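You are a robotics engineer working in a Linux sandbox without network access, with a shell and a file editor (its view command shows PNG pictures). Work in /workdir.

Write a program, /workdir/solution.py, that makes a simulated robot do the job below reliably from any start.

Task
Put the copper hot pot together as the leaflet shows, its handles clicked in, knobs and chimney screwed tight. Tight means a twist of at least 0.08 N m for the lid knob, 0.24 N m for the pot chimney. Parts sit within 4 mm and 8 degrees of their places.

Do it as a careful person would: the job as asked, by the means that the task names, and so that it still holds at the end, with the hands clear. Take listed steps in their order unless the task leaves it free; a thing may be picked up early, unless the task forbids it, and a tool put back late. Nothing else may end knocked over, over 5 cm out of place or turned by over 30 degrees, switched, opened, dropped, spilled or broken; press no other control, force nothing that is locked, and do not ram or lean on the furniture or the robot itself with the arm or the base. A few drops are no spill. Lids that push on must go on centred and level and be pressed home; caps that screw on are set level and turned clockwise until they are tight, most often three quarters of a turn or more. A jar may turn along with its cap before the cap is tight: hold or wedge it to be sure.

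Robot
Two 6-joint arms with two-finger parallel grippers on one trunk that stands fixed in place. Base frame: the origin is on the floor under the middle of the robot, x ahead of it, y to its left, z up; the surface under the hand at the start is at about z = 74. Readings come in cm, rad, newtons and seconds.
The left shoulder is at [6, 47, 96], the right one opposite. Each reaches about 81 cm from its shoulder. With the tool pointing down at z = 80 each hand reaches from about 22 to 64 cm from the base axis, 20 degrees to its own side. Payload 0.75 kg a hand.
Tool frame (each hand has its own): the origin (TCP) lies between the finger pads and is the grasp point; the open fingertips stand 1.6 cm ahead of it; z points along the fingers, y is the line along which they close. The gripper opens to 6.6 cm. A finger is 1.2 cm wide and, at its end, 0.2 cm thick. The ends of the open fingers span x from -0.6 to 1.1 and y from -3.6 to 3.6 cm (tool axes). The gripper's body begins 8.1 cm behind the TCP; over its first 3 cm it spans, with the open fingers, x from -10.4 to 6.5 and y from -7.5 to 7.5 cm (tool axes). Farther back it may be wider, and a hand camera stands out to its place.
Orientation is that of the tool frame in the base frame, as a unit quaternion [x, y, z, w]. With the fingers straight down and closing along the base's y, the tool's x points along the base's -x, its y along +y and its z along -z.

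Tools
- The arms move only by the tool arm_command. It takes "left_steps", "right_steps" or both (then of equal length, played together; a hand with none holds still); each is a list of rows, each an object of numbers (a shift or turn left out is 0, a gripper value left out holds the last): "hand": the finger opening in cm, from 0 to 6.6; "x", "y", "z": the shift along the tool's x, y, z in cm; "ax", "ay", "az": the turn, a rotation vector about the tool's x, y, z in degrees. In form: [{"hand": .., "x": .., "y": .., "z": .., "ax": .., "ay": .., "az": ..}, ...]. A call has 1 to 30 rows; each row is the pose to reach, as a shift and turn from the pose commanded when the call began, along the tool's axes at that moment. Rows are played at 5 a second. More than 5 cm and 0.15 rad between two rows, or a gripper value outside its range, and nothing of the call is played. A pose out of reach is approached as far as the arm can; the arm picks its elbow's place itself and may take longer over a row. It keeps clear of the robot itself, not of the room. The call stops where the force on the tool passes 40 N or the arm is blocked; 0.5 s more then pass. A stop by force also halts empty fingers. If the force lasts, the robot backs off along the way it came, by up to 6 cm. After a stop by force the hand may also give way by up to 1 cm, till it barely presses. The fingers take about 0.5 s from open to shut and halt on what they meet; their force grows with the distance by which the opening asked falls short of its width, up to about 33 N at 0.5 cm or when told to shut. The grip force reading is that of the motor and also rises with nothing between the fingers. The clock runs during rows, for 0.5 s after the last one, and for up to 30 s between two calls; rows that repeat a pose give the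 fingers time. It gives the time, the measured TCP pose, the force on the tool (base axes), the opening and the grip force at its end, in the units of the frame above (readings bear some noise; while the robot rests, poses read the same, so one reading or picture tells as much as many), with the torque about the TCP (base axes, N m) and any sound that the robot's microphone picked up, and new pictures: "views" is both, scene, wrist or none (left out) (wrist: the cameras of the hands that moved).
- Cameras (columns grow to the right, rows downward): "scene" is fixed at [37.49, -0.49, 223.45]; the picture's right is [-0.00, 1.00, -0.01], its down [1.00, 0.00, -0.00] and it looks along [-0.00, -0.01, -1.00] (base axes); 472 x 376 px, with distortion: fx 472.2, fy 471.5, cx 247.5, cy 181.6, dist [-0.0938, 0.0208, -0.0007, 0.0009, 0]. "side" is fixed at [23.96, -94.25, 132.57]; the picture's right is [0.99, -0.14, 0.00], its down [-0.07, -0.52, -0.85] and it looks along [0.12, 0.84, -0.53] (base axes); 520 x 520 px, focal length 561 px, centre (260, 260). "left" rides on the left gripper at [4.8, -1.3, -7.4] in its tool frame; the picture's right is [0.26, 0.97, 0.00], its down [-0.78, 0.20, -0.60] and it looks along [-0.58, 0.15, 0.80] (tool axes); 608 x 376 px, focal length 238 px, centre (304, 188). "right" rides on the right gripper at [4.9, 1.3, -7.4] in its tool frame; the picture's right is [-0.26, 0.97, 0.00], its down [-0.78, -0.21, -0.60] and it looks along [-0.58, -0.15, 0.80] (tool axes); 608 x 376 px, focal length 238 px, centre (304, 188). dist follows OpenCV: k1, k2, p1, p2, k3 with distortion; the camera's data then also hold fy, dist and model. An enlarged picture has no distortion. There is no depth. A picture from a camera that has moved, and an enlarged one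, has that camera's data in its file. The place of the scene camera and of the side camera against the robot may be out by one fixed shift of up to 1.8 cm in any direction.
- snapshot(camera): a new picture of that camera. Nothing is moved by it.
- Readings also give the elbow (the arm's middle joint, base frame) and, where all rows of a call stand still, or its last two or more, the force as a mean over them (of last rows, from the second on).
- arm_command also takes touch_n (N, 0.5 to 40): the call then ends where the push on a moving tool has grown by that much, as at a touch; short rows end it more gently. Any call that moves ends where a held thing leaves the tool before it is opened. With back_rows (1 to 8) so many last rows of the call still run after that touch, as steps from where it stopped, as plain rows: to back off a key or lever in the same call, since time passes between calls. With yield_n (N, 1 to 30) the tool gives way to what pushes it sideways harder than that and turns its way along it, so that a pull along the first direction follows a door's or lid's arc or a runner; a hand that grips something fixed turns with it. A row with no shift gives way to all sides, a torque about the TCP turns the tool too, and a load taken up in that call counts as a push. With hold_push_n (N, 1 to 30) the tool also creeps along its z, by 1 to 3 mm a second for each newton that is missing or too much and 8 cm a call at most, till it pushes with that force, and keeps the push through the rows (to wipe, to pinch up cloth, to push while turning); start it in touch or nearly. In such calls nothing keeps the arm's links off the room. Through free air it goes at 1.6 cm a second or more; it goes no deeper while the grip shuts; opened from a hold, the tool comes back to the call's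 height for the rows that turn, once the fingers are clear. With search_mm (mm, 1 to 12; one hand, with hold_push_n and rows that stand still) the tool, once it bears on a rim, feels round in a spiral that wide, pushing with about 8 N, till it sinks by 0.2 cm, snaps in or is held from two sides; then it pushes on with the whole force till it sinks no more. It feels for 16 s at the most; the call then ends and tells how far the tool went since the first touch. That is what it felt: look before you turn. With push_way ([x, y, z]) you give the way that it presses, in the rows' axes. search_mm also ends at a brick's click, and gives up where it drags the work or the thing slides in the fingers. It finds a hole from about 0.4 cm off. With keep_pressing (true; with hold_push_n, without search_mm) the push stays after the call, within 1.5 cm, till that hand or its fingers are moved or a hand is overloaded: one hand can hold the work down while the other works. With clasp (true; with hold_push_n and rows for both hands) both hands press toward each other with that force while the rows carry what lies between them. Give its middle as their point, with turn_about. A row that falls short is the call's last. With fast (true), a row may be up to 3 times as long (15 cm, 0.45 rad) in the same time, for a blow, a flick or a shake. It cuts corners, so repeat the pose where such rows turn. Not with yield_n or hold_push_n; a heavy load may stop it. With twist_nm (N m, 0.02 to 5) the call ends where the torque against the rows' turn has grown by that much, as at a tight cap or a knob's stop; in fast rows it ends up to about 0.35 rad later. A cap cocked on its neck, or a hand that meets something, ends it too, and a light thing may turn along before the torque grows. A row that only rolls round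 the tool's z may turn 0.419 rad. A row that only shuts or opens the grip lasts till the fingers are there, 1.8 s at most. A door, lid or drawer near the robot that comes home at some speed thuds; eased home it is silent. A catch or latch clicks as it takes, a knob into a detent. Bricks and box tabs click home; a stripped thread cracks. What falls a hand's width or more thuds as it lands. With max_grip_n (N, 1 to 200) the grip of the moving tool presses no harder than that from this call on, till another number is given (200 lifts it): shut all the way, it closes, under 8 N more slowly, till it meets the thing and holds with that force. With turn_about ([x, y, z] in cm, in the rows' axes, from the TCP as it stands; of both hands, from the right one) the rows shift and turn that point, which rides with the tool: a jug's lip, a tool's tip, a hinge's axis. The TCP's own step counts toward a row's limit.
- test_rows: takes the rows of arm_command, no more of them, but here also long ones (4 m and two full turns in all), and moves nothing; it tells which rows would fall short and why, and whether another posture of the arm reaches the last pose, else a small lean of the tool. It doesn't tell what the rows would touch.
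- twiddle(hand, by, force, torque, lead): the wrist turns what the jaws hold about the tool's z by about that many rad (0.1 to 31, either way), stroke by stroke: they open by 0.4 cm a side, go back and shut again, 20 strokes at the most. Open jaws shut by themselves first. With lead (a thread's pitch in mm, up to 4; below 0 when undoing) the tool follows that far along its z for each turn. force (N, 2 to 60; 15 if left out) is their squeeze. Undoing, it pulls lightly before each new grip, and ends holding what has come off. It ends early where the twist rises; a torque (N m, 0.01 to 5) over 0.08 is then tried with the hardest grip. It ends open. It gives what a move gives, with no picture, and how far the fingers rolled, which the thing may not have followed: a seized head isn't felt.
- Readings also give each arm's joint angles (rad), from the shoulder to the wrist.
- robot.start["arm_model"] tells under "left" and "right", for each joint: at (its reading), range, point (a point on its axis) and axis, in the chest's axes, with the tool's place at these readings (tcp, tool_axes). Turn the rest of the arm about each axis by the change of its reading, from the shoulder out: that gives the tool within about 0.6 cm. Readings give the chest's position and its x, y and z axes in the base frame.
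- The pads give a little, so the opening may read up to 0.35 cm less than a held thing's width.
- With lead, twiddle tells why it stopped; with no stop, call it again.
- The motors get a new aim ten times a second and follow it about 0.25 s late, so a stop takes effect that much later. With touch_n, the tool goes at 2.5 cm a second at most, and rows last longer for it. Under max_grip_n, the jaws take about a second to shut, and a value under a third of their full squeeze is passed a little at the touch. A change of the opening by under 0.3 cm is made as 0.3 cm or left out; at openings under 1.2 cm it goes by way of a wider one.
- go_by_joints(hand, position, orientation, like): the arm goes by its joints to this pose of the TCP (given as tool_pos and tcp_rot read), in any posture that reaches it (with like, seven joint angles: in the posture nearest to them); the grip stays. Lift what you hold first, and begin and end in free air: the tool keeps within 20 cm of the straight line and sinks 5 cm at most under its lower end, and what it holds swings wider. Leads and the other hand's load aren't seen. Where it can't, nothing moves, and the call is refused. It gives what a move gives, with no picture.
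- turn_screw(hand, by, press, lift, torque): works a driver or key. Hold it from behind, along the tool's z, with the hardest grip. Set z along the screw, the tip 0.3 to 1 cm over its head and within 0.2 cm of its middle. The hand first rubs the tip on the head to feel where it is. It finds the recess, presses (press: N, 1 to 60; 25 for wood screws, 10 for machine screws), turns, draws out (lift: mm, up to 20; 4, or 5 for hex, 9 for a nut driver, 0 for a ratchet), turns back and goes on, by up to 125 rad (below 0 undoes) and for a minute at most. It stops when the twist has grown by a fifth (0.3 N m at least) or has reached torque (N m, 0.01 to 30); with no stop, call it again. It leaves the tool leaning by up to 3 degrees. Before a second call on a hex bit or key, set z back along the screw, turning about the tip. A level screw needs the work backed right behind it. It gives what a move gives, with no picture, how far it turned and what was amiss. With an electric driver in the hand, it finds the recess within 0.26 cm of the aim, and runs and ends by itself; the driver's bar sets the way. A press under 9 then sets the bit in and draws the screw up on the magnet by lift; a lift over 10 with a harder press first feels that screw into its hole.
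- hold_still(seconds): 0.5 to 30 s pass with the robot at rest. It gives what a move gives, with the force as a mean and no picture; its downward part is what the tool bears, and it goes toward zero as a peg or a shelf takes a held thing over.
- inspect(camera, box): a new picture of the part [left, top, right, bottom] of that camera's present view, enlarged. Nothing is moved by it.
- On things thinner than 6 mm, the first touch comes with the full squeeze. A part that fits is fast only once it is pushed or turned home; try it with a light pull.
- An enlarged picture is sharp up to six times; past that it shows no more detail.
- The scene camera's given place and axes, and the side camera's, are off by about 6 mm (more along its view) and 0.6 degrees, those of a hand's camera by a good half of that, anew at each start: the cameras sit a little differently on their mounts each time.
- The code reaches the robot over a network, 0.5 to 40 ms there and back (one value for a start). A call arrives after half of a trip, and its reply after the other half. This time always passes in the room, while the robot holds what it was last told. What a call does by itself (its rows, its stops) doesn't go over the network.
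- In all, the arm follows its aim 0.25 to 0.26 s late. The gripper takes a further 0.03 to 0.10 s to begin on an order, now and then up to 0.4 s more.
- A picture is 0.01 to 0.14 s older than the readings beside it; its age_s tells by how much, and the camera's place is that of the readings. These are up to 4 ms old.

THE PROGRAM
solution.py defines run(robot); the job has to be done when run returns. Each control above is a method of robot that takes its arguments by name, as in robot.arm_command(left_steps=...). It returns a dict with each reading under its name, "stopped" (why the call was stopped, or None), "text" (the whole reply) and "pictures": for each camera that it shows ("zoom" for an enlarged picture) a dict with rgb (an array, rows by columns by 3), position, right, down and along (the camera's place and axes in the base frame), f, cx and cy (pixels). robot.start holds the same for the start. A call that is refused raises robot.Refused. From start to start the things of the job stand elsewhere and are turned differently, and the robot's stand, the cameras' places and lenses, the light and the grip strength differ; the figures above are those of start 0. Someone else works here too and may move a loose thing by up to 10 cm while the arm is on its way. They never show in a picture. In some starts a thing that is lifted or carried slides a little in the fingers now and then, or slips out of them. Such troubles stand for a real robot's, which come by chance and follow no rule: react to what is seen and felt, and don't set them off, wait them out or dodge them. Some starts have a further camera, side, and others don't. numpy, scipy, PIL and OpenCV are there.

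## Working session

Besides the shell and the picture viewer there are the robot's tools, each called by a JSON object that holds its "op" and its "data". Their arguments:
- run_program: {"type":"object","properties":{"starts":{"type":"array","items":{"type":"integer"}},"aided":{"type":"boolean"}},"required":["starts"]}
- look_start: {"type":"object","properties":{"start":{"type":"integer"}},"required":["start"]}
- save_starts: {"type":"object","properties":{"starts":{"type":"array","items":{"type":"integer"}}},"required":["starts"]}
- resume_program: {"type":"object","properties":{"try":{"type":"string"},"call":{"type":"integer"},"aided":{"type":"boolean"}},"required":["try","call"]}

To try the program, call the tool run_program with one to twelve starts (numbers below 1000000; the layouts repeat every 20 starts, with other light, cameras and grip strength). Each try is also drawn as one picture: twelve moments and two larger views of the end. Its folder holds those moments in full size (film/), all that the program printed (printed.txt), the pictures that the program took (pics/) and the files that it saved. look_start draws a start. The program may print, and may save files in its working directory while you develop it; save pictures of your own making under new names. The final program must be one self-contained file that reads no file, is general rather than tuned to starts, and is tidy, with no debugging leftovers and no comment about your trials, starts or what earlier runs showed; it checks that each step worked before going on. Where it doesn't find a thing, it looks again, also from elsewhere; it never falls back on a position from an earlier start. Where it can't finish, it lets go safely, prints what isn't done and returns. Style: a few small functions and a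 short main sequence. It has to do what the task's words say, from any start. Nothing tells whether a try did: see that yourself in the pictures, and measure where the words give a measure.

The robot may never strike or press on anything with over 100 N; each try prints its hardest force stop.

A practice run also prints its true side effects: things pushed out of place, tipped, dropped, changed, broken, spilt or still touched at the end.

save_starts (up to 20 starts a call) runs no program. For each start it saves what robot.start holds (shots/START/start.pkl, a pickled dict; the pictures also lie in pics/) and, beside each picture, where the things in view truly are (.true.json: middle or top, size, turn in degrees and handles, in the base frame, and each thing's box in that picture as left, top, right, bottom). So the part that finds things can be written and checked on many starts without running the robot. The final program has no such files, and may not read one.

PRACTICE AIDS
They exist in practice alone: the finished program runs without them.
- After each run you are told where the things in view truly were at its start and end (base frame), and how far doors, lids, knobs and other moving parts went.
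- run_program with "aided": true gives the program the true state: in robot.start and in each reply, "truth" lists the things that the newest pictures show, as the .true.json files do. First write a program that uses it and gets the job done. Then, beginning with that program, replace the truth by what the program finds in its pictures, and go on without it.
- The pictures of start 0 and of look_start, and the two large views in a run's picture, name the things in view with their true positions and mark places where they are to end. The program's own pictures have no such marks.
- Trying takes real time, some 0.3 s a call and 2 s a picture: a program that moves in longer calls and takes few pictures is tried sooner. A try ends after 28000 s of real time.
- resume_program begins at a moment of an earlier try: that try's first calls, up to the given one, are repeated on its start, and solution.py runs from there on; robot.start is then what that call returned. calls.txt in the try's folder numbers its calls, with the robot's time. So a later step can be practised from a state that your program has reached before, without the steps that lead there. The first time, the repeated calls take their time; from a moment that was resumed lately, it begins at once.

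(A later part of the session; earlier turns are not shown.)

```bash
cd /workdir && cat dev/d_arm.py dev/e_world.py
```

```text
# ---------------------------------------------------------------- the arms

JOINTS = [0, 1, 3, 4, 5, 6]
LEVER = np.array([1, 1, 1, 10, 10, 10.])
STIFFNESS = np.array([43, 265, 227, 78, 37, 10.4])
# A joint rests off its aim (mrad) by its sag, and trails it by its friction; both grow with the reach of the
# upper arm, the forearm and the hand (columns: constant, then per cm of each).
SAG = np.array([[0, 0, 0, 0], [.08, .523, .464, .266], [.04, 0, .256, -.084], [0, 0, 0, 0], [-.57, 0, 0, .274], [0, 0, 0, 0]])
DRAG = np.array([[3.2, 0, 0, 0], [8.4, .28, .2, .13], [7.3, 0, 0, 0], [1.6, 0, 0, 0], [2.5, 0, 0, .03], [3, 0, 0, 0]])
STIR, ROLL_DRAG = np.array([1.4, 1.3, 3, .5, 1.7, 1]) / 1000, .04


class Arm:
    """An arm with its soft joints; errors holds those of its joint angles, of its foot's place and of its tool."""

    def __init__(self, robot, side):
        self.robot, self.side = robot, side
        start, model = robot.start, robot.start["arm_model"][side]
        chest = frame_of(start["chest axes"], start["chest position"])
        self.zero, self.pivots = np.array(model["at"])[JOINTS], apply(chest, model["point"])[JOINTS]
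        axes = np.array(model["axis"])[JOINTS] @ chest[:3, :3].T
        self.axes, self.home = axes / norm(axes, axis=1, keepdims=True), chest @ frame_of(model["tool_axes"], model["tcp"])
        self.shoulder, self.mount = self.pivots[1], inv(self.home) @ camera_of(start["pictures"][side])
        self.clockwise = np.sign(self.axes[5] @ self.home[:3, 2])
        self.errors, self.trim, self.carrier = np.zeros(15), 0., None
        self.q = self.wanted = self.aim = self.zero
        self.in_step = self.shut = self.clicked = False
        self.note(start)

    def chain(self, q):
        """Tool poses, Jacobians and joint places for rows of joint angles, as the robot reckons them."""
        q = np.atleast_2d(q)
        turn, shift, axes, places = np.eye(3)[None], np.zeros((len(q), 3)), [], []
        for axis, pivot, angle in zip(self.axes, self.pivots, (q - self.zero).T):
            places.append(turn @ pivot + shift)
            turn = turn @ Rotation.from_rotvec(angle[:, None] * axis).as_matrix()
            shift = places[-1] - turn @ pivot
            axes.append(turn @ axis)
        T = np.tile(np.eye(4), (len(q), 1, 1))
        T[:, :3, :3], T[:, :3, 3] = turn, shift
        T, axes, places = T @ self.home, np.stack(axes, 1), np.stack(places, 1)
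        return T, np.concatenate([np.cross(axes, T[:, None, :3, 3] - places), axes], 2).transpose(0, 2, 1), places

    def true_chain(self, q):
        T, J, places = self.chain(q + np.radians(self.errors[:6]))
        return pose(self.errors[6:9]) @ T @ pose(self.errors[9:12], self.errors[12:]), J, places + self.errors[6:9]

    @property
    def pose(self):
        return self.true_chain(self.q)[0][0]

    def slopes(self):
        """How the tool moves with each of the errors."""
        T, J, places = [a[0] for a in self.true_chain(self.q)]
        return np.c_[np.r_[np.radians(np.cross(places, J[3:].T).T), J[3:]], np.eye(6, 3), adjoint(T)]

    def amend(self, step):
        self.errors = self.errors + step

    def solve(self, goals, q, chain=None, rounds=12, damping=.02):
        """Joint angles near q for rows of poses, and by how much they miss them."""
        q = np.atleast_2d(q) + np.zeros((len(goals), 6))
        for _ in range(rounds):
            T, J, _ = (chain or self.true_chain)(q)
            miss, J = gap_between(T, goals) * LEVER, J * LEVER[:, None]
            back = J.transpose(0, 2, 1)
            step = np.linalg.solve(back @ J + damping ** 2 * np.eye(6), back @ miss[..., None])[..., 0]
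            q = q + step / np.maximum(1, abs(step[:, :5]).max(1, keepdims=True) / .4)
            q[:, 2] = np.maximum(q[:, 2], .3)
        return q, norm(miss, axis=1)

    def postures(self, goals):
        """The usual posture (elbow up, hand hanging) for rows of poses, and by how much it misses them."""
        out = goals[:, :2, 3] - 20 * goals[:, :2, 2] - self.shoulder[:2]
        then = self.pivots[4, :2] - self.shoulder[:2]
        swing = wrap(np.arctan2(out[:, 1], out[:, 0]) - np.arctan2(then[1], then[0]), 2 * np.pi)
        q = np.tile([self.zero[0], .4, 1.6, 0, 1.1, 0], (len(goals), 1))
        q[:, 0] += swing * self.axes[0, 2]
        hand = np.swapaxes(self.true_chain(q)[0][:, :3, :3], 1, 2) @ goals[:, :3, :3]
        q[:, 5] = np.arctan2(hand[:, 1, 0] - hand[:, 0, 1], hand[:, 0, 0] + hand[:, 1, 1]) * self.clockwise
        q, miss = self.solve(goals, q, rounds=12, damping=.3)
        q[:, 5] = wrap(q[:, 5], 2 * np.pi)
        return q, miss

    def strain(self, goals):
        """How awkward these poses are: a stretched elbow, a straight wrist, or a joint near its end."""
        q, miss = self.postures(goals)
        over = lambda excess: np.maximum(excess, 0)
        return (100 * over(miss - .02) + 12 * over(1.25 - q[:, 2]) ** 2 + 400 * over(.7 - q[:, 2]) ** 2
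                + 25 * over(.65 - q[:, 4]) ** 2 + 30 * over(abs(q[:, 5]) - 2.6) ** 2
                + 30 * over(q[:, 4] - 1.9) ** 2 + 30 * over(q[:, 2] - 2.7) ** 2)

    def note(self, reply):
        """Takes in the readings of a reply."""
        read = lambda name: np.array(reply[f"{self.side}_{name}"])
        T = pose(read("tool_pos"), Rotation.from_quat(read("tcp_rot")).as_rotvec(degrees=True))
        self.q = self.solve(T[None], read("joint angles")[JOINTS], self.chain, 3, .5)[0][0]
        self.gap, self.force, self.torque = float(read("finger_gap")), read("ft_force"), read("torque")

    def note_camera(self, picture):
        self.q = self.solve((camera_of(picture) @ inv(self.mount))[None], self.q, self.chain, 3, .5)[0][0]

    def lag(self, q, way, push):
        """How far the joints stay off their aims while they turn these ways (-1 to 1) and the tool pushes (N)."""
        T, J, places = self.chain(q)
        outward = np.cross(J[:, 3:, 1], (0, 0, 1))
        stations = np.stack([places[:, 1], places[:, 2], places[:, 4], T[:, :3, 3]], 1)
        reach = np.c_[np.ones(len(q)), (np.diff(stations, axis=1) * outward[:, None]).sum(2)]
        bent = (np.array(push)[:, None] * J[:, :3]).sum(1) / 100 / STIFFNESS
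        return (reach @ SAG.T - way * (reach @ DRAG.T)) / 1000 - bent

    def call(self, control, **arguments):
        """After a stop the commanded pose is known only roughly."""
        try:
            reply = getattr(self.robot, control)(**arguments)
        except self.robot.Refused as refusal:
            raise Mishap(f"a move was refused: {refusal}")
        self.note(reply)
        self.clicked = self.clicked or any(sound in reply["text"] for sound in ("click", "snap"))
        if reply["stopped"]:
            self.aim, self.in_step = self.at_ease(), False
        return reply

    def at_ease(self):
        """The joint aims that hold the arm where it is, with no push."""
        return self.q - self.lag(self.q[None], 0, (0, 0, 0))[0] + self.trim

    def swing_to(self, aim):
        """Goes by the joints through free air, which also makes the commanded pose known."""
        T = self.chain(aim)[0][0]
        self.aim, self.in_step = aim, True
        self.call("go_by_joints", hand=self.side, position=T[:3, 3].tolist(),
                  orientation=Rotation.from_matrix(T[:3, :3]).as_quat().tolist(), like=np.insert(aim, 2, 0).tolist())

    def play(self, aims, rest=0, hand=None, **options):
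        """Sends joint aims as rows."""
        aims = np.vstack([aims] + [aims[-1]] * rest)
        for part in np.split(aims, range(30, len(aims), 30)):
            rows = [dict(zip(("x", "y", "z", "ax", "ay", "az", "hand"), [*D[:3, 3].tolist(), *turn_of(D).tolist()]
                             + [hand] * (hand is not None))) for D in inv(self.chain(self.aim)[0]) @ self.chain(part)[0]]
            self.aim = part[-1]
            reply = self.call("arm_command", **{self.side + "_steps": rows}, **options)
            if reply["stopped"]:
                raise Mishap(f"the {self.side} arm stopped: {reply['stopped']}")
        return reply

    def follow(self, path, speed, rest=2, push=(0, 0, 0), **options):
        """Runs along rows of joint angles at a speed in cm/s, with each joint's aim ahead by its lag."""
        way = np.clip(np.diff(np.vstack([self.q, path]), axis=0) * len(path) / STIR, -1, 1)
        aims, self.wanted = np.vstack([self.aim, path - self.lag(path, way, push) + self.trim]), path[-1]
        sent, meant = [gap_between(T[:-1], T[1:]) for T in (self.chain(aims)[0], self.chain(np.vstack([self.q, path]))[0])]
        rows = np.max([norm(sent[:, :3], axis=1) / 4.3, norm(sent[:, 3:], axis=1) / .13, norm(meant[:, :3], axis=1) * 5 / speed], 0)
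        rows = np.r_[0, np.cumsum(rows + 1e-9)]
        times = np.linspace(0, rows[-1], int(rows[-1]) + 2)[1:]
        return self.play(np.array([np.interp(times, rows, a) for a in aims.T]).T, rest, **options)

    def line(self, q, end, count=12, level=True):
        """Joint angles between two postures that keep the tool on a straight line, and what it holds level."""
        share = np.linspace(0, 1, count + 1)[:, None]
        path = q + share * (end - q)
        poses = self.true_chain(path)[0]
        poses[:, :3, 3] = poses[0, :3, 3] + share * (poses[-1, :3, 3] - poses[0, :3, 3])
        if level:
            yaw = np.unwrap([yaw_of(T) for T in poses @ inv(poses[0])], period=360)[-1]
            turns = pose(turn=share * (0, 0, yaw)) @ pose(turn=share * turn_of(at(yaw=-yaw) @ poses[-1] @ inv(poses[0])))
            poses[:, :3, :3] = (turns @ poses[0])[:, :3, :3]
        return self.solve(poses[1:], path[1:], rounds=8, damping=.5)[0]

    def move(self, *goals, speed=18., **options):
        """Goes through the poses on straight lines."""
        q, path = self.q, []
        for goal in goals:
            near = norm(gap_between(self.true_chain(q)[0][0], goal) * LEVER) < 4
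            end, miss = self.solve(goal[None], q, rounds=5, damping=.3) if near else self.postures(goal[None])
            if miss[0] > 1:
                raise Mishap(f"a pose is out of the {self.side} arm's reach")
            path.append(self.line(q, end[0]))
            q = end[0]
        return self.follow(np.vstack(path), speed, **options)

    def reach(self, goal, points=(0, 0, 0), within=.1, speed=10., tries=4, **options):
        """Goes to a pose and corrects, trimming the aims, till points of the tool are there, sideways most of all."""
        for _ in range(tries):
            self.move(goal, speed=speed, **options)
            self.trim = self.trim + np.clip(.4 * (self.wanted - self.q), -.005, .005)
            miss = norm((apply(goal, points) - apply(self.pose, points)) * (1, 1, .4), axis=-1).max()
            if miss < within:
                break
        return miss

    def grip(self, gap, rest=2, force=200.):
        self.shut = gap == 0
        self.play(self.aim[None], rest, float(gap), max_grip_n=force)

    def roll(self, by):
        """Turns the wrist alone (rad, clockwise); gives the torque that it then meets."""
        self.play(self.aim + np.outer(np.linspace(0, by, int(abs(by) / .35) + 2)[1:], np.eye(6)[5] * self.clockwise))
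        return self.torque[2] - ROLL_DRAG

    @property
    def rolled(self):
        return self.aim[5] * self.clockwise


# ---------------------------------------------------------------- what is known of the room

TABLE, TRAY = 74., 74.4
GRAIN = np.array([.012, .012, .012, .08, .08, .08])
WOBBLE = np.array([.03, .03, .03, .12, .12, .1])


class Thing:
    """A shape (or a camera) whose pose is known in the frame of what carries it."""

    def __init__(self, kind, local, carrier=None):
        self.kind, self.shape, self.local, self.carrier = kind, SHAPES.get(kind), local, carrier
        self.placed, self.confirmed, self.base, self.seat, self.home = False, False, None, None, None

    @property
    def pose(self):
        return self.carrier.pose @ self.local if self.carrier else self.local

    @property
    def goal(self):
        """Where a part is to end: at its seat on its base."""
        return self.base.pose @ self.seat

    @property
    def offset(self):
        return inv(self.goal) @ self.pose

    def slopes(self):
        return adjoint(self.pose)

    def amend(self, step):
        self.local = self.local @ pose(step[:3], step[3:])


class World:
    """The arms, cameras and things, with one covariance for all their errors (a Kalman filter)."""

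    def __init__(self, robot):
        self.robot, self.slots, self.doubt, self.things = robot, {}, np.zeros((0, 0)), []
        self.pot = self.front = None
        self.arms = self.left, self.right = Arm(robot, "left"), Arm(robot, "right")
        self.lenses = {name: (one["f"], (one["cx"], one["cy"]), np.array(one["rgb"].shape[1::-1]))
                       for name, one in robot.start["pictures"].items()}
        self.overhead = self.add(Thing("camera", camera_of(robot.start["pictures"]["scene"])), [1.2, 1.2, 1.4, .5, .5, .5])
        for arm in self.arms:
            self.add(arm, [.9, .5, .6, 2.5, 1.8, 1.8, .6, .3, .2, .08, .08, .1, .3, .3, .5])
            arm.eye = self.add(Thing("camera", arm.mount, arm), [.25, .25, .35, .3, .3, .3])
            arm.fingers, arm.last_look = self.add(Thing("fingers", np.eye(4), arm), np.zeros(6)), arm.q

    def add(self, member, spread):
        self.slots[member] = np.arange(len(spread)) + len(self.doubt)
        self.doubt = np.pad(self.doubt, (0, len(spread)))
        self.blur(member, spread)
        if getattr(member, "shape", None):
            self.things.append(member)
        return member

    def blur(self, member, spread, frame=None):
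        """Adds doubt along and about a member's own axes, or those of a frame."""
        k, root = self.slots[member][-len(spread):], np.diag(spread)
        if frame is not None:
            root = adjoint(inv(member.pose) @ frame) @ root
        self.doubt[np.ix_(k, k)] += root @ root.T

    def hand_over(self, thing, carrier, T, spread, frame=None):
        """The thing is now at T on a new carrier (None is the table)."""
        thing.carrier, thing.local = carrier, inv(carrier.pose) @ T if carrier else T
        self.doubt[self.slots[thing]] = self.doubt[:, self.slots[thing]] = 0
        self.blur(thing, spread, frame)

    def flip(self, thing):
        """A thing turns out to stand half a turn round."""
        k, signs = self.slots[thing], np.array([-1, -1, 1, -1, -1, 1])
        thing.local = thing.local @ at(yaw=180)
        self.doubt[k] *= signs[:, None]
        self.doubt[:, k] *= signs

    def other(self, arm):
        return self.left if arm is self.right else self.right

    def all(self, kind):
        return [thing for thing in self.things if thing.kind == kind]

    def family(self, thing):
        """A thing and all that rests on it."""
        return [thing] + [kin for child in self.things if child.carrier is thing for kin in self.family(child)]

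    def slopes(self, thing, eye):
        """How a thing moves, in its own frame and as seen by a camera, with each of the errors."""
        slopes = np.zeros((6, len(self.doubt)))
        for member, sign in ((thing, 1), (eye, -1)):
            while member:
                slopes[:, self.slots[member]] += sign * member.slopes()
                member = member.carrier
        return adjoint(inv(thing.pose)) @ slopes

    def gain(self, things, eye):
        slopes = np.vstack([self.slopes(thing, eye) for thing in things])
        doubt = slopes @ self.doubt @ slopes.T + np.diag(np.tile(GRAIN ** 2, len(things)))
        return slopes, doubt, self.doubt @ slopes.T @ inv(doubt)

    def amend(self, step):
        for member, k in self.slots.items():
            member.amend(step[k])

    def outlines(self, view, things, most=350):
        """The visible marks of those of the things that show."""
        solids = [view.solid(thing.shape, thing.pose) for thing in view.fingers + self.things]
        marks = {thing: view.outline(thing.shape, thing.pose, solids, 6. if thing.shape.radius > 9 else 4.) for thing in things}
        marks = {thing: m[m[:, 0, 2] > -3.3] if thing in view.fingers else m for thing, m in marks.items()}
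        return {thing: m[::len(m) // most + 1] for thing, m in marks.items() if len(m) >= 8}

    def marks_of(self, view, leader, group):
        """The visible marks of a group of things, in the frame of one of them."""
        marks = [apply(inv(leader.pose) @ thing.pose, m) for thing, m in self.outlines(view, group).items()]
        return np.vstack(marks + [np.zeros((0, 2, 3))])

    def spot(self, view, thing, spreads, frame):
        """How well a thing shows in a picture. Where it shows badly, and well after a motion in a frame within
        one of the spreads, it is taken to have moved."""
        marks, inner = self.marks_of(view, thing, self.family(thing)), inv(frame) @ thing.pose
        if len(marks) < 20:
            return 1.
        marks, doubt = apply(inner, marks), adjoint(inner) @ self.gain([thing], view.eye)[1] @ adjoint(inner).T

        def best_within(spread, count):
            motion = view.search(marks, frame, doubt + np.diag(spread) ** 2, count, .008)
            T = frame @ pose(motion[:3], motion[3:])
            return view.agreement(marks, T[None])[0], T @ inner

        best = near = best_within(np.zeros(6), 600)[0]
        mark('spot', kind=thing.kind, near=near, count=len(marks))
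        for spread, bad, good in zip(spreads, (.62, .2), (.4, .45)):
            score, T = best_within(spread, 3000) if best < bad else (0, None)
            if score > max(best + .17, good):
                mark('spot', kind=thing.kind, far=score, motion=gap_between(thing.pose, T) * (1, 1, 1, 57, 57, 57))
                best, thing.local = score, thing.local @ inv(thing.pose) @ T
                self.blur(thing, np.multiply(spread, .5), frame)
        return best

    def scan_yaw(self, view, thing, half):
        """Finds how a nearly round thing is turned, from those of its lines that move when it turns."""
        start, tries, found = thing.local, pose(turn=span(15, 1.)[:, None] * (0, 0, 1)), []
        for yaw in span(half - 15, 30):
            thing.local = start @ at(yaw=yaw)
            marks = self.marks_of(view, thing, self.family(thing))
            pull = abs(view.evidence(marks, thing.pose, 2)[0][:, 5])
            score = view.agreement(marks[pull > .25 * np.percentile(pull, 97)], thing.pose @ tries, 1.5)
            found.append((score.max(), thing.local @ tries[score.argmax()]))
        thing.local = max(found, key=lambda one: one[0])[1]
        mark('yaw', by=yaw_of(inv(start) @ thing.local), scores=np.array([one[0] for one in found]))

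    def refine(self, view, things, sought=(), reaches=(6, 3, 3)):
        """Fits the things to a picture, after a search for each (leader, followers, count) of sought.

        Returns how well each one agrees with the picture."""
        total = np.zeros(len(self.doubt))
        for leader, group, count in sought:
            _, doubt, gain = self.gain([leader], view.eye)
            step = gain @ view.search(self.marks_of(view, leader, group), leader.pose, doubt, count)
            self.amend(step)
            total += step
        marks = self.outlines(view, things)
        for reach in reaches if marks else ():
            slopes, doubt, gain = self.gain(marks, view.eye)
            J, offsets, strength = zip(*[view.evidence(m, thing.pose, reach) for thing, m in marks.items()])
            motion, information = settle(block_diag(*J), np.vstack(offsets), np.vstack(strength), inv(doubt),
                                         -slopes @ total, np.geomspace(reach / 2, max(.7, reach / 6), 8))
            step = gain @ (motion + slopes @ total) - total
            self.amend(step)
            total += step
        if marks:
            self.doubt -= gain @ (doubt - inv(information)) @ gain.T
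            self.doubt = (self.doubt + self.doubt.T) / 2
        return {thing: view.agreement(m, thing.pose[None])[0] for thing, m in marks.items()}

    def picture(self, name, eye, points):
        """A new picture; if points are given, an enlarged one of the part that shows them."""
        if points is None:
            return self.robot.snapshot(camera=name)["pictures"][name]
        (f, centre, full), local = self.lenses[name], apply(inv(eye.pose), points)
        uv = f * local[:, :2] / np.maximum(local[:, 2:], 1) + centre
        size = full * min(1, (np.ptp(uv, axis=0) / full).max())
        corner = np.clip((uv.min(0) + uv.max(0) - size) / 2, 0, full - size)
        return self.robot.inspect(camera=name, box=np.r_[corner, corner + size].astype(int).tolist())["pictures"]["zoom"]

    def hand_view(self, arm, about=None):
        """The picture of a hand's camera, or an enlarged one of the 15 cm about a point."""
        ends = None if about is None else about + np.outer((-7.5, 7.5), arm.eye.pose[:3, 0])
        picture = self.picture(arm.side, arm.eye, ends)
        arm.note_camera(picture)
        self.blur(arm, WOBBLE * min(1.5, .3 + 3 * norm(arm.q - arm.last_look) ** .5))
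        arm.last_look, arm.fingers.shape = arm.q, Shape(*finger_pieces(arm.gap))
        return View(picture, arm.eye)

    def overhead_view(self, T=None, half=(0, 0)):
        """The scene camera's picture, or an enlarged one of a rectangle about T."""
        corners = None if T is None else apply(T, lattice([-half[0], half[0]], [-half[1], half[1]], [0, 6]))
        return View(self.picture("scene", self.overhead, corners), self.overhead)
```

```bash
cd /workdir && cat dev/g_plan.py dev/h_moves.py
```

```text
# ---------------------------------------------------------------- choosing grips and ways

# point, width, headings: where a part is gripped, how wide it is there and from which sides it can be taken.
# depth: how far it goes into its seat. seated: how far above that it may seem to be once it has gone in.
# rest: how high it stays till it is pressed or screwed home. ends: half the length that has to be lined up.
# aside: how it keeps off the pot's tube on its way down.
Part = namedtuple("Part", "point width headings depth seated rest ends aside", defaults=(0., 0., 0., (0, 0)))
ROUND = range(0, 360, 15)
PARTS = {"pot": Part((0, 0, 14.1), 6.06, range(15, 360, 30), 1.),
         "pan": Part((0, -7.17, 2.05), 1.6, range(45, 136, 15), 1.),
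         "grate": Part((0, 0, 7.2), .96, ROUND, 6.02, .6),
         "charcoal": Part((0, 0, 6.7), 3.55, range(30, 360, 60), 7.6, .6),
         "divider": Part((0, 0, 4.1), .26, [180], 4.5, .35, ends=2.3, aside=(.3, 0)),
         "handle": Part((0, 0, 3.2), 5.18, [90, 270], 1.36, .6, .25, 2.2),
         "lid": Part((0, -6.41, 2.6), .56, ROUND, .9, .3, .05, 9.5, (0, -.4)),
         "knob": Part((0, 0, 1.85), 2.76, ROUND, 1.4, .8, .3),
         "chimney": Part((0, 0, 5.7), 5.06, ROUND, 1.1, .95, .7),
         "pipe": Part((0, 0, 3.8), 5.06, ROUND, 1.02, .5),
         "cap": Part((0, 0, 2.7), 1.76, ROUND, .75, .4)}
# The least torque (N m) of a tight thread, and the height at which the part is held to turn it.
THREADS = {"knob": (.08, 1.4), "chimney": (.24, 5.7)}
PAD, BACK = at(z=.9), at(z=-4)
PITCHES = (-15, 0, 8, 16, 24, 31, 38, 44)
PLATFORM = lattice([10, 14, 18], span(60, 1.5), [83])


def grips(kind, pitches=PITCHES):
    """The tool's poses in a part's frame."""
    part = PARTS[kind]
    return np.array([hand_pose(np.add(part.point, (0, 0, abs(pitch) / 150)), heading, pitch) @ inv(PAD)
                     for pitch in pitches for heading in part.headings])


def opening(kind):
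    return min(6.6, PARTS[kind].width + 1.8)


def obstacles(world, without=()):
    return np.vstack([PLATFORM] + [apply(t.pose, t.shape.cloud) for t in world.things if t not in without])


def crowding(tool, gap, cloud):
    """A cost for points that come near the fingers, the gripper's body or its camera."""
    x, y, z = apply(inv(tool), cloud[norm(cloud - tool[:3, 3], axis=1) < 19]).T
    up, y = np.clip(1.6 - z, 0, 6.4) / 6.4, abs(y)
    fingers = np.max([-.6 - 1.9 * up - x, x - 1.1 - 1.75 * up, y - gap / 2 - .3 - 2.8 * up, gap / 2 - y, z - 1.6], 0)
    body = np.max([-10.4 - x, x - 6.5, y - 7.5, z + 8.1], 0)
    room = np.min([fingers, body - .4, np.sqrt((x - 4.8) ** 2 + y ** 2 + (z + 8.4) ** 2) - 2.8], initial=9)
    return 6 * max(.8 - room, 0) ** 2 + 30 * max(-room, 0)


def awkwardness(arm, poses):
    """The strain of an array of poses, each different one worked out once."""
    flat_poses = poses.reshape(-1, 4, 4)
    _, first, back = np.unique(np.round(flat_poses * 30).reshape(-1, 16), axis=0, return_index=True, return_inverse=True)
    return arm.strain(flat_poses[first])[back].reshape(poses.shape[:-2])


def choose(world, arm, thing, goals, holds, extra=0.):
    """The cheapest way for an arm to take a thing and bring it to one of the goals: its cost, grip and goal."""
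    kind, cloud = thing.kind, obstacles(world, world.family(thing))
    before = at(0, -15, 2) if kind == "pan" else at(z=PARTS[kind].depth + 1.5)
    picks, places = thing.pose @ holds, goals[:, None] @ holds
    slant = (1 + holds[:, 2, 2]) / .075 + 4 * (kind in THREADS) * (holds[:, 2, 2] > -.995)
    cost = (np.maximum(awkwardness(arm, picks), awkwardness(arm, at(z=3) @ picks)) + slant
            + np.maximum(awkwardness(arm, places), awkwardness(arm, (goals @ before)[:, None] @ holds))
            + .3 * norm((picks - places)[..., :2, 0], axis=-1) + extra)
    best = np.inf, None, None
    for k in np.argsort(cost, axis=None)[:250]:
        g, h = np.unravel_index(k, cost.shape)
        if cost[g, h] >= best[0]:
            break
        total = cost[g, h] + crowding(picks[h], opening(kind), cloud) + crowding(places[g, h], opening(kind) - .8, cloud)
        if total < best[0]:
            best = total, holds[h], goals[g]
    return best


def hand_points(gap):
    """Points on the fingertips and on the underside of the gripper and its camera."""
    return np.vstack([lattice([-.6, 1.1], [-gap / 2, gap / 2], [1.6]), lattice([-2, 2.4], [-gap / 2 - 2, gap / 2 + 2], [-3]),
                      lattice(np.linspace(-10.4, 6.5, 7), np.linspace(-7.5, 7.5, 7), [-8.1]), lattice([3, 7], [-2, 2], [-6])])


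def skyline(cloud):
    """A function that gives the greatest height within about 2 cm of places."""
    cell = lambda places: tuple(np.clip(np.round(places[..., :2] + (0, 100)), 0, 199).astype(int).T)
    top = np.full((200, 200), TRAY)
    np.maximum.at(top, cell(cloud), cloud[:, 2])
    top = cv2.dilate(top, cv2.getStructuringElement(cv2.MORPH_ELLIPSE, (5, 5)))
    return lambda places: top[cell(places)].T


def way_over(world, arm, goal, margin=2.5):
    """Joint angles that take the tool, with what it holds, over everything between it and a pose."""
    load = world.family(arm)[1:]
    points = np.vstack([hand_points(arm.gap)] + [apply(inv(arm.pose) @ t.pose, t.shape.cloud) for t in load])
    end, miss = arm.postures(goal[None])
    if miss[0] > 1:
        raise Mishap(f"a place is out of the {arm.side} arm's reach")
    path = np.vstack([arm.q, arm.line(arm.q, end[0], 30, bool(load))])
    poses = arm.true_chain(path)[0]
    swept = points @ poses[:, :3, :3].transpose(0, 2, 1) + poses[:, None, :3, 3]
    level = poses[:, 2, 3] + np.maximum((skyline(obstacles(world, load))(swept) + margin - swept[..., 2]).max(1), 0)
    level = np.minimum(np.maximum.accumulate(level), np.maximum.accumulate(level[::-1])[::-1])
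    poses[:, 2, 3] = (level - .6 * norm(poses[:, None, :2, 3] - poses[:, :2, 3], axis=2)).max(1)
    return arm.solve(poses, path, rounds=6, damping=.3)[0]


# ---------------------------------------------------------------- taking, carrying and letting go

# Spreads of a thing as it is gripped, after a touch, after a short or long slide in the fingers, and sitting askew.
IN_GRIP, JOLTED = (.08, .03, .08, .5, .7, .5), (.03, .01, .05, .3, 1.2, .4)
SLID = [(.3, .02, .4, 2, 4, 1), (.5, .02, .8, 4, 15, 5)]
ASKEW = [(.2, .2, .5, 3, 3, 3), (.6, .6, 2, 10, 10, 10)]
ON_CUT_EDGE = pose((-1.78, 0, .49), (0, 44.3, 0))


def look(world, arm, *sought, about=None):
    """Fits all things to a new picture of a hand's camera, in which the sought ones have to show."""
    view = world.hand_view(arm, about)
    for thing in sought:
        held = thing.carrier is arm
        spreads = SLID if held else ASKEW if thing in world.family(world.pot)[1:] else [flat(.5, 3)]
        if world.spot(view, thing, spreads, arm.pose @ PAD if held else thing.pose) < (.1 if held or thing.confirmed else .25):
            raise Mishap(f"the {thing.kind} is not where it should be")
    world.refine(view, world.things, [(thing, world.family(thing), 1000) for thing in sought])
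    return view


def focus(thing):
    """Where a close look at a part goes; a lid needs the whole picture."""
    return None if thing.kind == "lid" else apply(thing.pose, thing.shape.middle)


def travel(world, arm, goal, speed=16.):
    """Goes up, over everything and down to a pose."""
    path = way_over(world, arm, goal)
    top, end = arm.true_chain(path[[0, -1]])[0]
    if top[2, 3] > arm.pose[2, 3] + .5:
        arm.follow(arm.line(arm.q, path[0], 4), 8., rest=1)
    if not arm.in_step:
        with suppress(Mishap):
            arm.swing_to(arm.aim)
    arm.trim = 0.
    arm.follow(path[1:], speed, rest=1)
    if norm(arm.pose[:2, 3] - end[:2, 3]) > 2.5:
        raise Mishap(f"the {arm.side} hand met something on its way")
    if norm(arm.pose[:3, 3] - goal[:3, 3]) > .5:
        arm.move(goal, speed=7.)


def parking_place(arm):
    """Over the robot's stand, out of the way and out of the scene camera's sight."""
    side = np.sign(arm.shoulder[1])
    return hand_pose((11, 27 * side, 105), -90 * side)


def park(world, arm):
    if norm((arm.pose - parking_place(arm))[:2, 3]) > 5:
        travel(world, arm, parking_place(arm), 24.)


def held_by(world, arm):
    return next((thing for thing in world.things if thing.carrier is arm), None)


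def free_arms(world):
    return [arm for arm in world.arms if not held_by(world, arm)]


def go_to_see(world, T, back, height, headings):
    """Takes the hand that gets there most easily to where its camera sees a place along one of the headings."""
    tries = [(arm, T @ at(yaw=heading) @ hand_pose((-back, 0, height))) for arm in free_arms(world) for heading in headings]
    arm, goal = min(tries, key=lambda one: one[0].strain(one[1][None])[0])
    park(world, world.other(arm))
    travel(world, arm, goal)
    return arm


def best_arm(world, thing, *plans):
    """The free arm, grip and goal that suit one of the plans best; the other arm makes way."""
    tries = [(arm, *choose(world, arm, thing, *plan)) for arm in free_arms(world) for plan in plans]
    arm, _, hold, goal = min(tries, key=lambda one: one[1])
    park(world, world.other(arm))
    return arm, hold, goal


def holds(arm, thing):
    return -.45 < arm.gap - PARTS[thing.kind].width < .3 and arm.gap > .08


def take(world, arm, thing, hold):
    """Grips a thing."""
    near = lambda: thing.pose @ hold @ at(z=-2.4)
    travel(world, arm, thing.pose @ hold @ BACK)
    look(world, arm, thing)
    arm.reach(near(), within=.2, tries=2)
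    look(world, arm, thing, about=apply(thing.pose, PARTS[thing.kind].point))
    arm.reach(near(), within=.15, tries=2, hand=opening(thing.kind))
    if arm.reach(thing.pose @ hold, speed=4., within=.12, tries=3) > .35:
        raise Mishap(f"the fingers do not get round the {thing.kind}")
    arm.grip(0, rest=5)
    if not holds(arm, thing):
        raise Mishap(f"the fingers closed to {arm.gap:.2f} cm on the {thing.kind}")
    if thing.carrier:
        world.blur(thing.carrier, flat(.08, .3))
    if thing.home is None:
        thing.home = thing.pose
    off = inv(arm.pose) @ thing.pose @ hold
    centred = pose(off[:3, 3] * (1, 0, 1), turn_of(off) * (0, 1, 0))
    world.hand_over(thing, arm, arm.pose @ centred @ inv(hold), IN_GRIP, arm.pose @ PAD)


def lift(world, arm, thing):
    """Draws a gripped part straight up, out of its holder, and sees how it lies in the fingers."""
    world.left.clicked = world.right.clicked = False
    arm.move(at(z=3) @ arm.pose, speed=4.)
    world.blur(thing, flat(0, .8))
    look(world, arm, thing, about=focus(thing))


def let_go(world, arm, thing, carrier, T):
    """Opens the fingers and draws them back; the thing is then at T."""
    arm.play(arm.at_ease()[None], 1)
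    arm.grip(min(6.6, PARTS[thing.kind].width + 1), rest=3)
    world.hand_over(thing, carrier, T, (.12, .12, .03, .2, .2, 1.2) if carrier else flat(.15, 1.5))
    thing.confirmed = arm.in_step = False
    arm.move(arm.pose @ BACK, speed=6.)
    arm.grip(6.6)


def tool_for(thing, T):
    """The tool's pose that brings a held thing to T."""
    return T @ inv(thing.local)


def put_down(world, arm, thing, goal):
    travel(world, arm, tool_for(thing, goal @ at(z=3)))
    look(world, arm)
    arm.reach(tool_for(thing, goal @ at(z=.5)), within=.25, speed=5., tries=2)
    arm.move(tool_for(thing, goal @ at(z=-.2)), speed=2.)
    let_go(world, arm, thing, None, upright(thing.pose, goal[2, 3]))


# ---------------------------------------------------------------- first looks

def calibrate(world, arm):
    """Learns how a hand and its camera really stand, from its fingers and from the tray on its side."""
    tray = min(world.all("tray"), key=lambda t: abs(t.pose[1, 3] - arm.shoulder[1]))
    travel(world, arm, hand_pose((tray.pose[0, 3] - 14, tray.pose[1, 3], 96)))
    view = world.hand_view(arm)
    world.refine(view, [arm.fingers], [(arm.fingers, [arm.fingers], 600)], (6, 4, 3))
    world.refine(view, world.things, [(tray, world.things, 5000)])
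    travel(world, arm, hand_pose((tray.pose[0, 3] - 4, tray.pose[1, 3], 93), 90 * np.sign(arm.shoulder[1])))
    world.refine(world.hand_view(arm), [arm.fingers] + world.things, [(tray, world.things, 1500)])


def find_door(world):
    """From above the pot looks the same both ways round; a look under its bowl tells where the door is."""
    pot = world.pot
    arm = go_to_see(world, pot.pose, 20, 14, (90, 270))
    if (inv(pot.pose) @ arm.pose)[1, 3] > 0:
        world.flip(pot)
    view = look(world, arm, pot)
    marks = view.outline(pot.shape, pot.pose, [view.solid(pot.shape, pot.pose)], 1.)
    rails = marks[(marks[:, 0, 2] < 1.2) & (abs(marks[:, 0, 0]) < 2.7) & (abs(marks[:, 1, 1] - marks[:, 0, 1]) > .049)]
    score = view.agreement(rails, np.array([pot.pose @ at(yaw=yaw) for yaw in span(2, .5)])).max()
    mark('door', score=score)
    if score < 0:
        world.flip(pot)


def views_of(world, T, half, top):
    """Pictures of a place: from above and then, as long as more are wanted, from a hand on two sides."""
    yield world.overhead_view(T, half)
    for headings in ((0, 180), (90, 270)):
        yield world.hand_view(go_to_see(world, at(*T[:3, 3]), 14 + top / 2, 22, headings))


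def find_the_rest(world):
    """Looks again for the parts that have not shown."""
    for tray in world.all("tray"):
        views = views_of(world, tray.pose, (18, 17), 2)
        while missing(world) and (view := next(views, None)):
            find_parts(world, [view], [tray])
            world.refine(view, world.things, reaches=(2, 2))
    if missing(world):
        raise Mishap(f"not to be found: {', '.join(missing(world))}")


def find_again(world, thing):
    """Finds a thing that may have been moved or dropped."""
    half, T = 13 + thing.shape.radius, upright(thing.pose, TABLE if thing is world.pot else TRAY)
    whole = Shape(*[put((t.shape.points, t.shape.faces), inv(thing.pose) @ t.pose) for t in world.family(thing)])
    others = [t for t in world.things if t not in world.family(thing) and t.carrier not in world.arms and t.kind != "tray"]
    for view in views_of(world, T, (half, half), whole.points[:, 2].max()):
        score, found = max(candidates(without(view, others), thing.kind, T, (12, 12), 3, shape=whole), key=lambda one: one[0])
        mark('again', kind=thing.kind, score=score, by=(inv(T) @ found)[:2, 3], yaw=yaw_of(inv(T) @ found))
        if score > .25:
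            break
    else:
        raise Mishap(f"the {thing.kind} is not to be found")
    period = TURNS.get(thing.kind, (1e-3,))[0]
    trays = [tray for tray in world.all("tray") if (abs(apply(inv(tray.pose), found[:3, 3])[:2]) < (17, 16)).all()]
    found = at(*found[:2, 3], TRAY if trays else TABLE, yaw_of(T) + wrap(yaw_of(found) - yaw_of(T), period))
    thing.confirmed = norm(found[:2, 3] - T[:2, 3]) < .8
    world.hand_over(thing, trays[0] if trays else None, found, flat(1, 4))
    if thing is world.pot:
        world.scan_yaw(view, thing, 60)
    world.refine(view, world.things, reaches=(2, 2))
    world.blur(thing, flat(.15, 1))


def size_up(world, thing):
    """Looks from two sides at a part that has fallen: it may stand raised or askew, a divider on its cut edge."""
    T, family, views, found = thing.pose, world.family(thing), Views(), []
    for headings in ((90, 270), (0, 180)):
        arm = go_to_see(world, T @ at(*thing.shape.middle[:2]), 5, thing.shape.middle[2] + thing.shape.radius + 5, headings)
        views.append(world.hand_view(arm))
        world.refine(views[-1], [t for t in world.things if t not in family])
        views[-1].eye = Thing("camera", views[-1].camera)
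    stances = [(np.eye(4), flat(.6, 3), .1), (at(z=.7), (.6, .6, .6, 6, 6, 3), 0)]
    for stance, spread, favour in stances + [(ON_CUT_EDGE, (1, .5, .05, 1.5, 1, 3), .05)] * (thing.kind == "divider"):
        world.hand_over(thing, thing.carrier, T @ stance, spread)
        marks = [apply(stance, world.marks_of(view, thing, family)) for view in views]
        motion = views.search(marks, T, np.diag(spread) ** 2, 3000)
        best = T @ pose(motion[:3], motion[3:])
        found.append((views.agreement(marks, best[None])[0] + favour, best @ stance, np.multiply(spread, .3)))
    score, best, spread = max(found, key=lambda one: one[0])
    mark('stance', kind=thing.kind, scores=np.array([one[0] for one in found]), z=best[2, 3] - T[2, 3], tilt=tilt_of(best))
    if score < .35:
        raise Mishap(f"the {thing.kind} does not stand")
    world.hand_over(thing, thing.carrier, best, spread, upright(best, best[2, 3]))


# ---------------------------------------------------------------- the pot's place

def work_place(world):
    """A place between the trays, near the table's front, that both arms reach and where the pot can turn."""
    rims = np.vstack([apply(tray.pose, tray.shape.cloud) for tray in world.all("tray")])
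    places = lattice([max(world.front + 9.5, 31.5)], span(20, .25), [TABLE])
    room = norm(places[:, None, :2] - rims[:, :2], axis=2).min(1)
    left, right = [norm(places[:, :2] - arm.shoulder[:2], axis=1) for arm in world.arms]
    return places[np.argmin(abs(left - right - 8) + 20 * np.maximum(14.1 - room, 0))]


def steady(tools, way):
    """Whether the pot can be drawn straight along a way. It tips unless that is the line on which the fingers close."""
    return abs(tools[..., :3, 1] @ way) > .8 * norm(way)


def move_pot(world, yaw):
    """Brings the pot to the work place and turns it to a yaw, in as many grips as that takes."""
    pot, place, short = world.pot, work_place(world), np.arange(-180, 180, 15)
    for _ in range(6):
        way = place - pot.pose[:3, 3]
        if norm(way) < 2 and abs(wrap(yaw_of(pot.pose) - yaw)) < 7:
            return
        slow = lambda holds: 4 * (norm(way) > 3) * ~steady(pot.pose @ holds, way)
        low, any_pitch = grips("pot", (0, 8, 16)), grips("pot")
        turned = np.array([at(*place, yaw + one) for one in short]), low, slow(low) + (4 * (short != 0) + abs(short) / 45)[:, None]
        drawn = at(*place, yaw_of(pot.pose))[None], any_pitch, slow(any_pitch) + (9 if norm(way) > 3 else 99)
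        arm, hold, goal = best_arm(world, pot, turned, drawn)
        take(world, arm, pot, hold)
        slide_pot(world, arm, goal)
    raise Mishap("the pot does not get to the work place")


def walk(arm, way, turn):
    """Shifts and turns the gripped pot while pushing it to and fro; so it neither tips nor slips in the fingers."""
    centre, start = apply(arm.pose, PAD[:3, 3]), arm.pose
    count = int(max(abs(turn) / 10, norm(way) / .7)) + 2
    for k in range(1, count + 2):
        side, share = (-1) ** k, min(k / count, 1)
        T = at(*centre + share * way, share * turn) @ pose(-centre) @ start
        arm.move(T @ at(y=1.5 * side * (k <= count)), speed=5., rest=2 * (k > count), push=1.8 * side * T[:3, 1])


def slide_pot(world, arm, goal):
    """Slides the gripped pot to a place, then turns it. It is too heavy to lift, and it lags behind the fingers."""
    pot = world.pot
    for stage in range(9):
        now = upright(pot.pose, TABLE)
        way, turn = (goal - now)[:3, 3], yaw_of(inv(now) @ goal)
        crept = norm(apply(inv(PAD) @ pot.local, PARTS["pot"].point)) > .45 or tilt_of(pot.pose) > 2.5
        far = norm(way) > 3
        end = (pose(way) if far else goal @ inv(now)) @ arm.pose
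        if stage and (crept or norm(way) < 1.2 and abs(turn) < 5) or arm.strain(end[None])[0] > 25:
            break
        if far and steady(arm.pose, way):
            arm.move(end, speed=5., push=1.8 * way / norm(way))
        elif far:
            walk(arm, way * min(1, 7 / norm(way)), 0)
        else:
            rolled = np.degrees(arm.q[5] - arm.postures(end[None])[0][0, 5]) * arm.clockwise
            walk(arm, way, np.clip(rolled + wrap(turn - rolled), -95, 95))
        world.hand_over(pot, arm, upright(pot.pose, TABLE), (.3, .1, .2, .7, 2, 2), arm.pose @ PAD)
        view = world.hand_view(arm)
        world.scan_yaw(view, pot, 15 if far else 45)
        world.refine(view, world.family(pot), [(pot, world.family(pot), 2500)])
    let_go(world, arm, pot, None, upright(pot.pose, TABLE))
    look(world, arm, pot)
```

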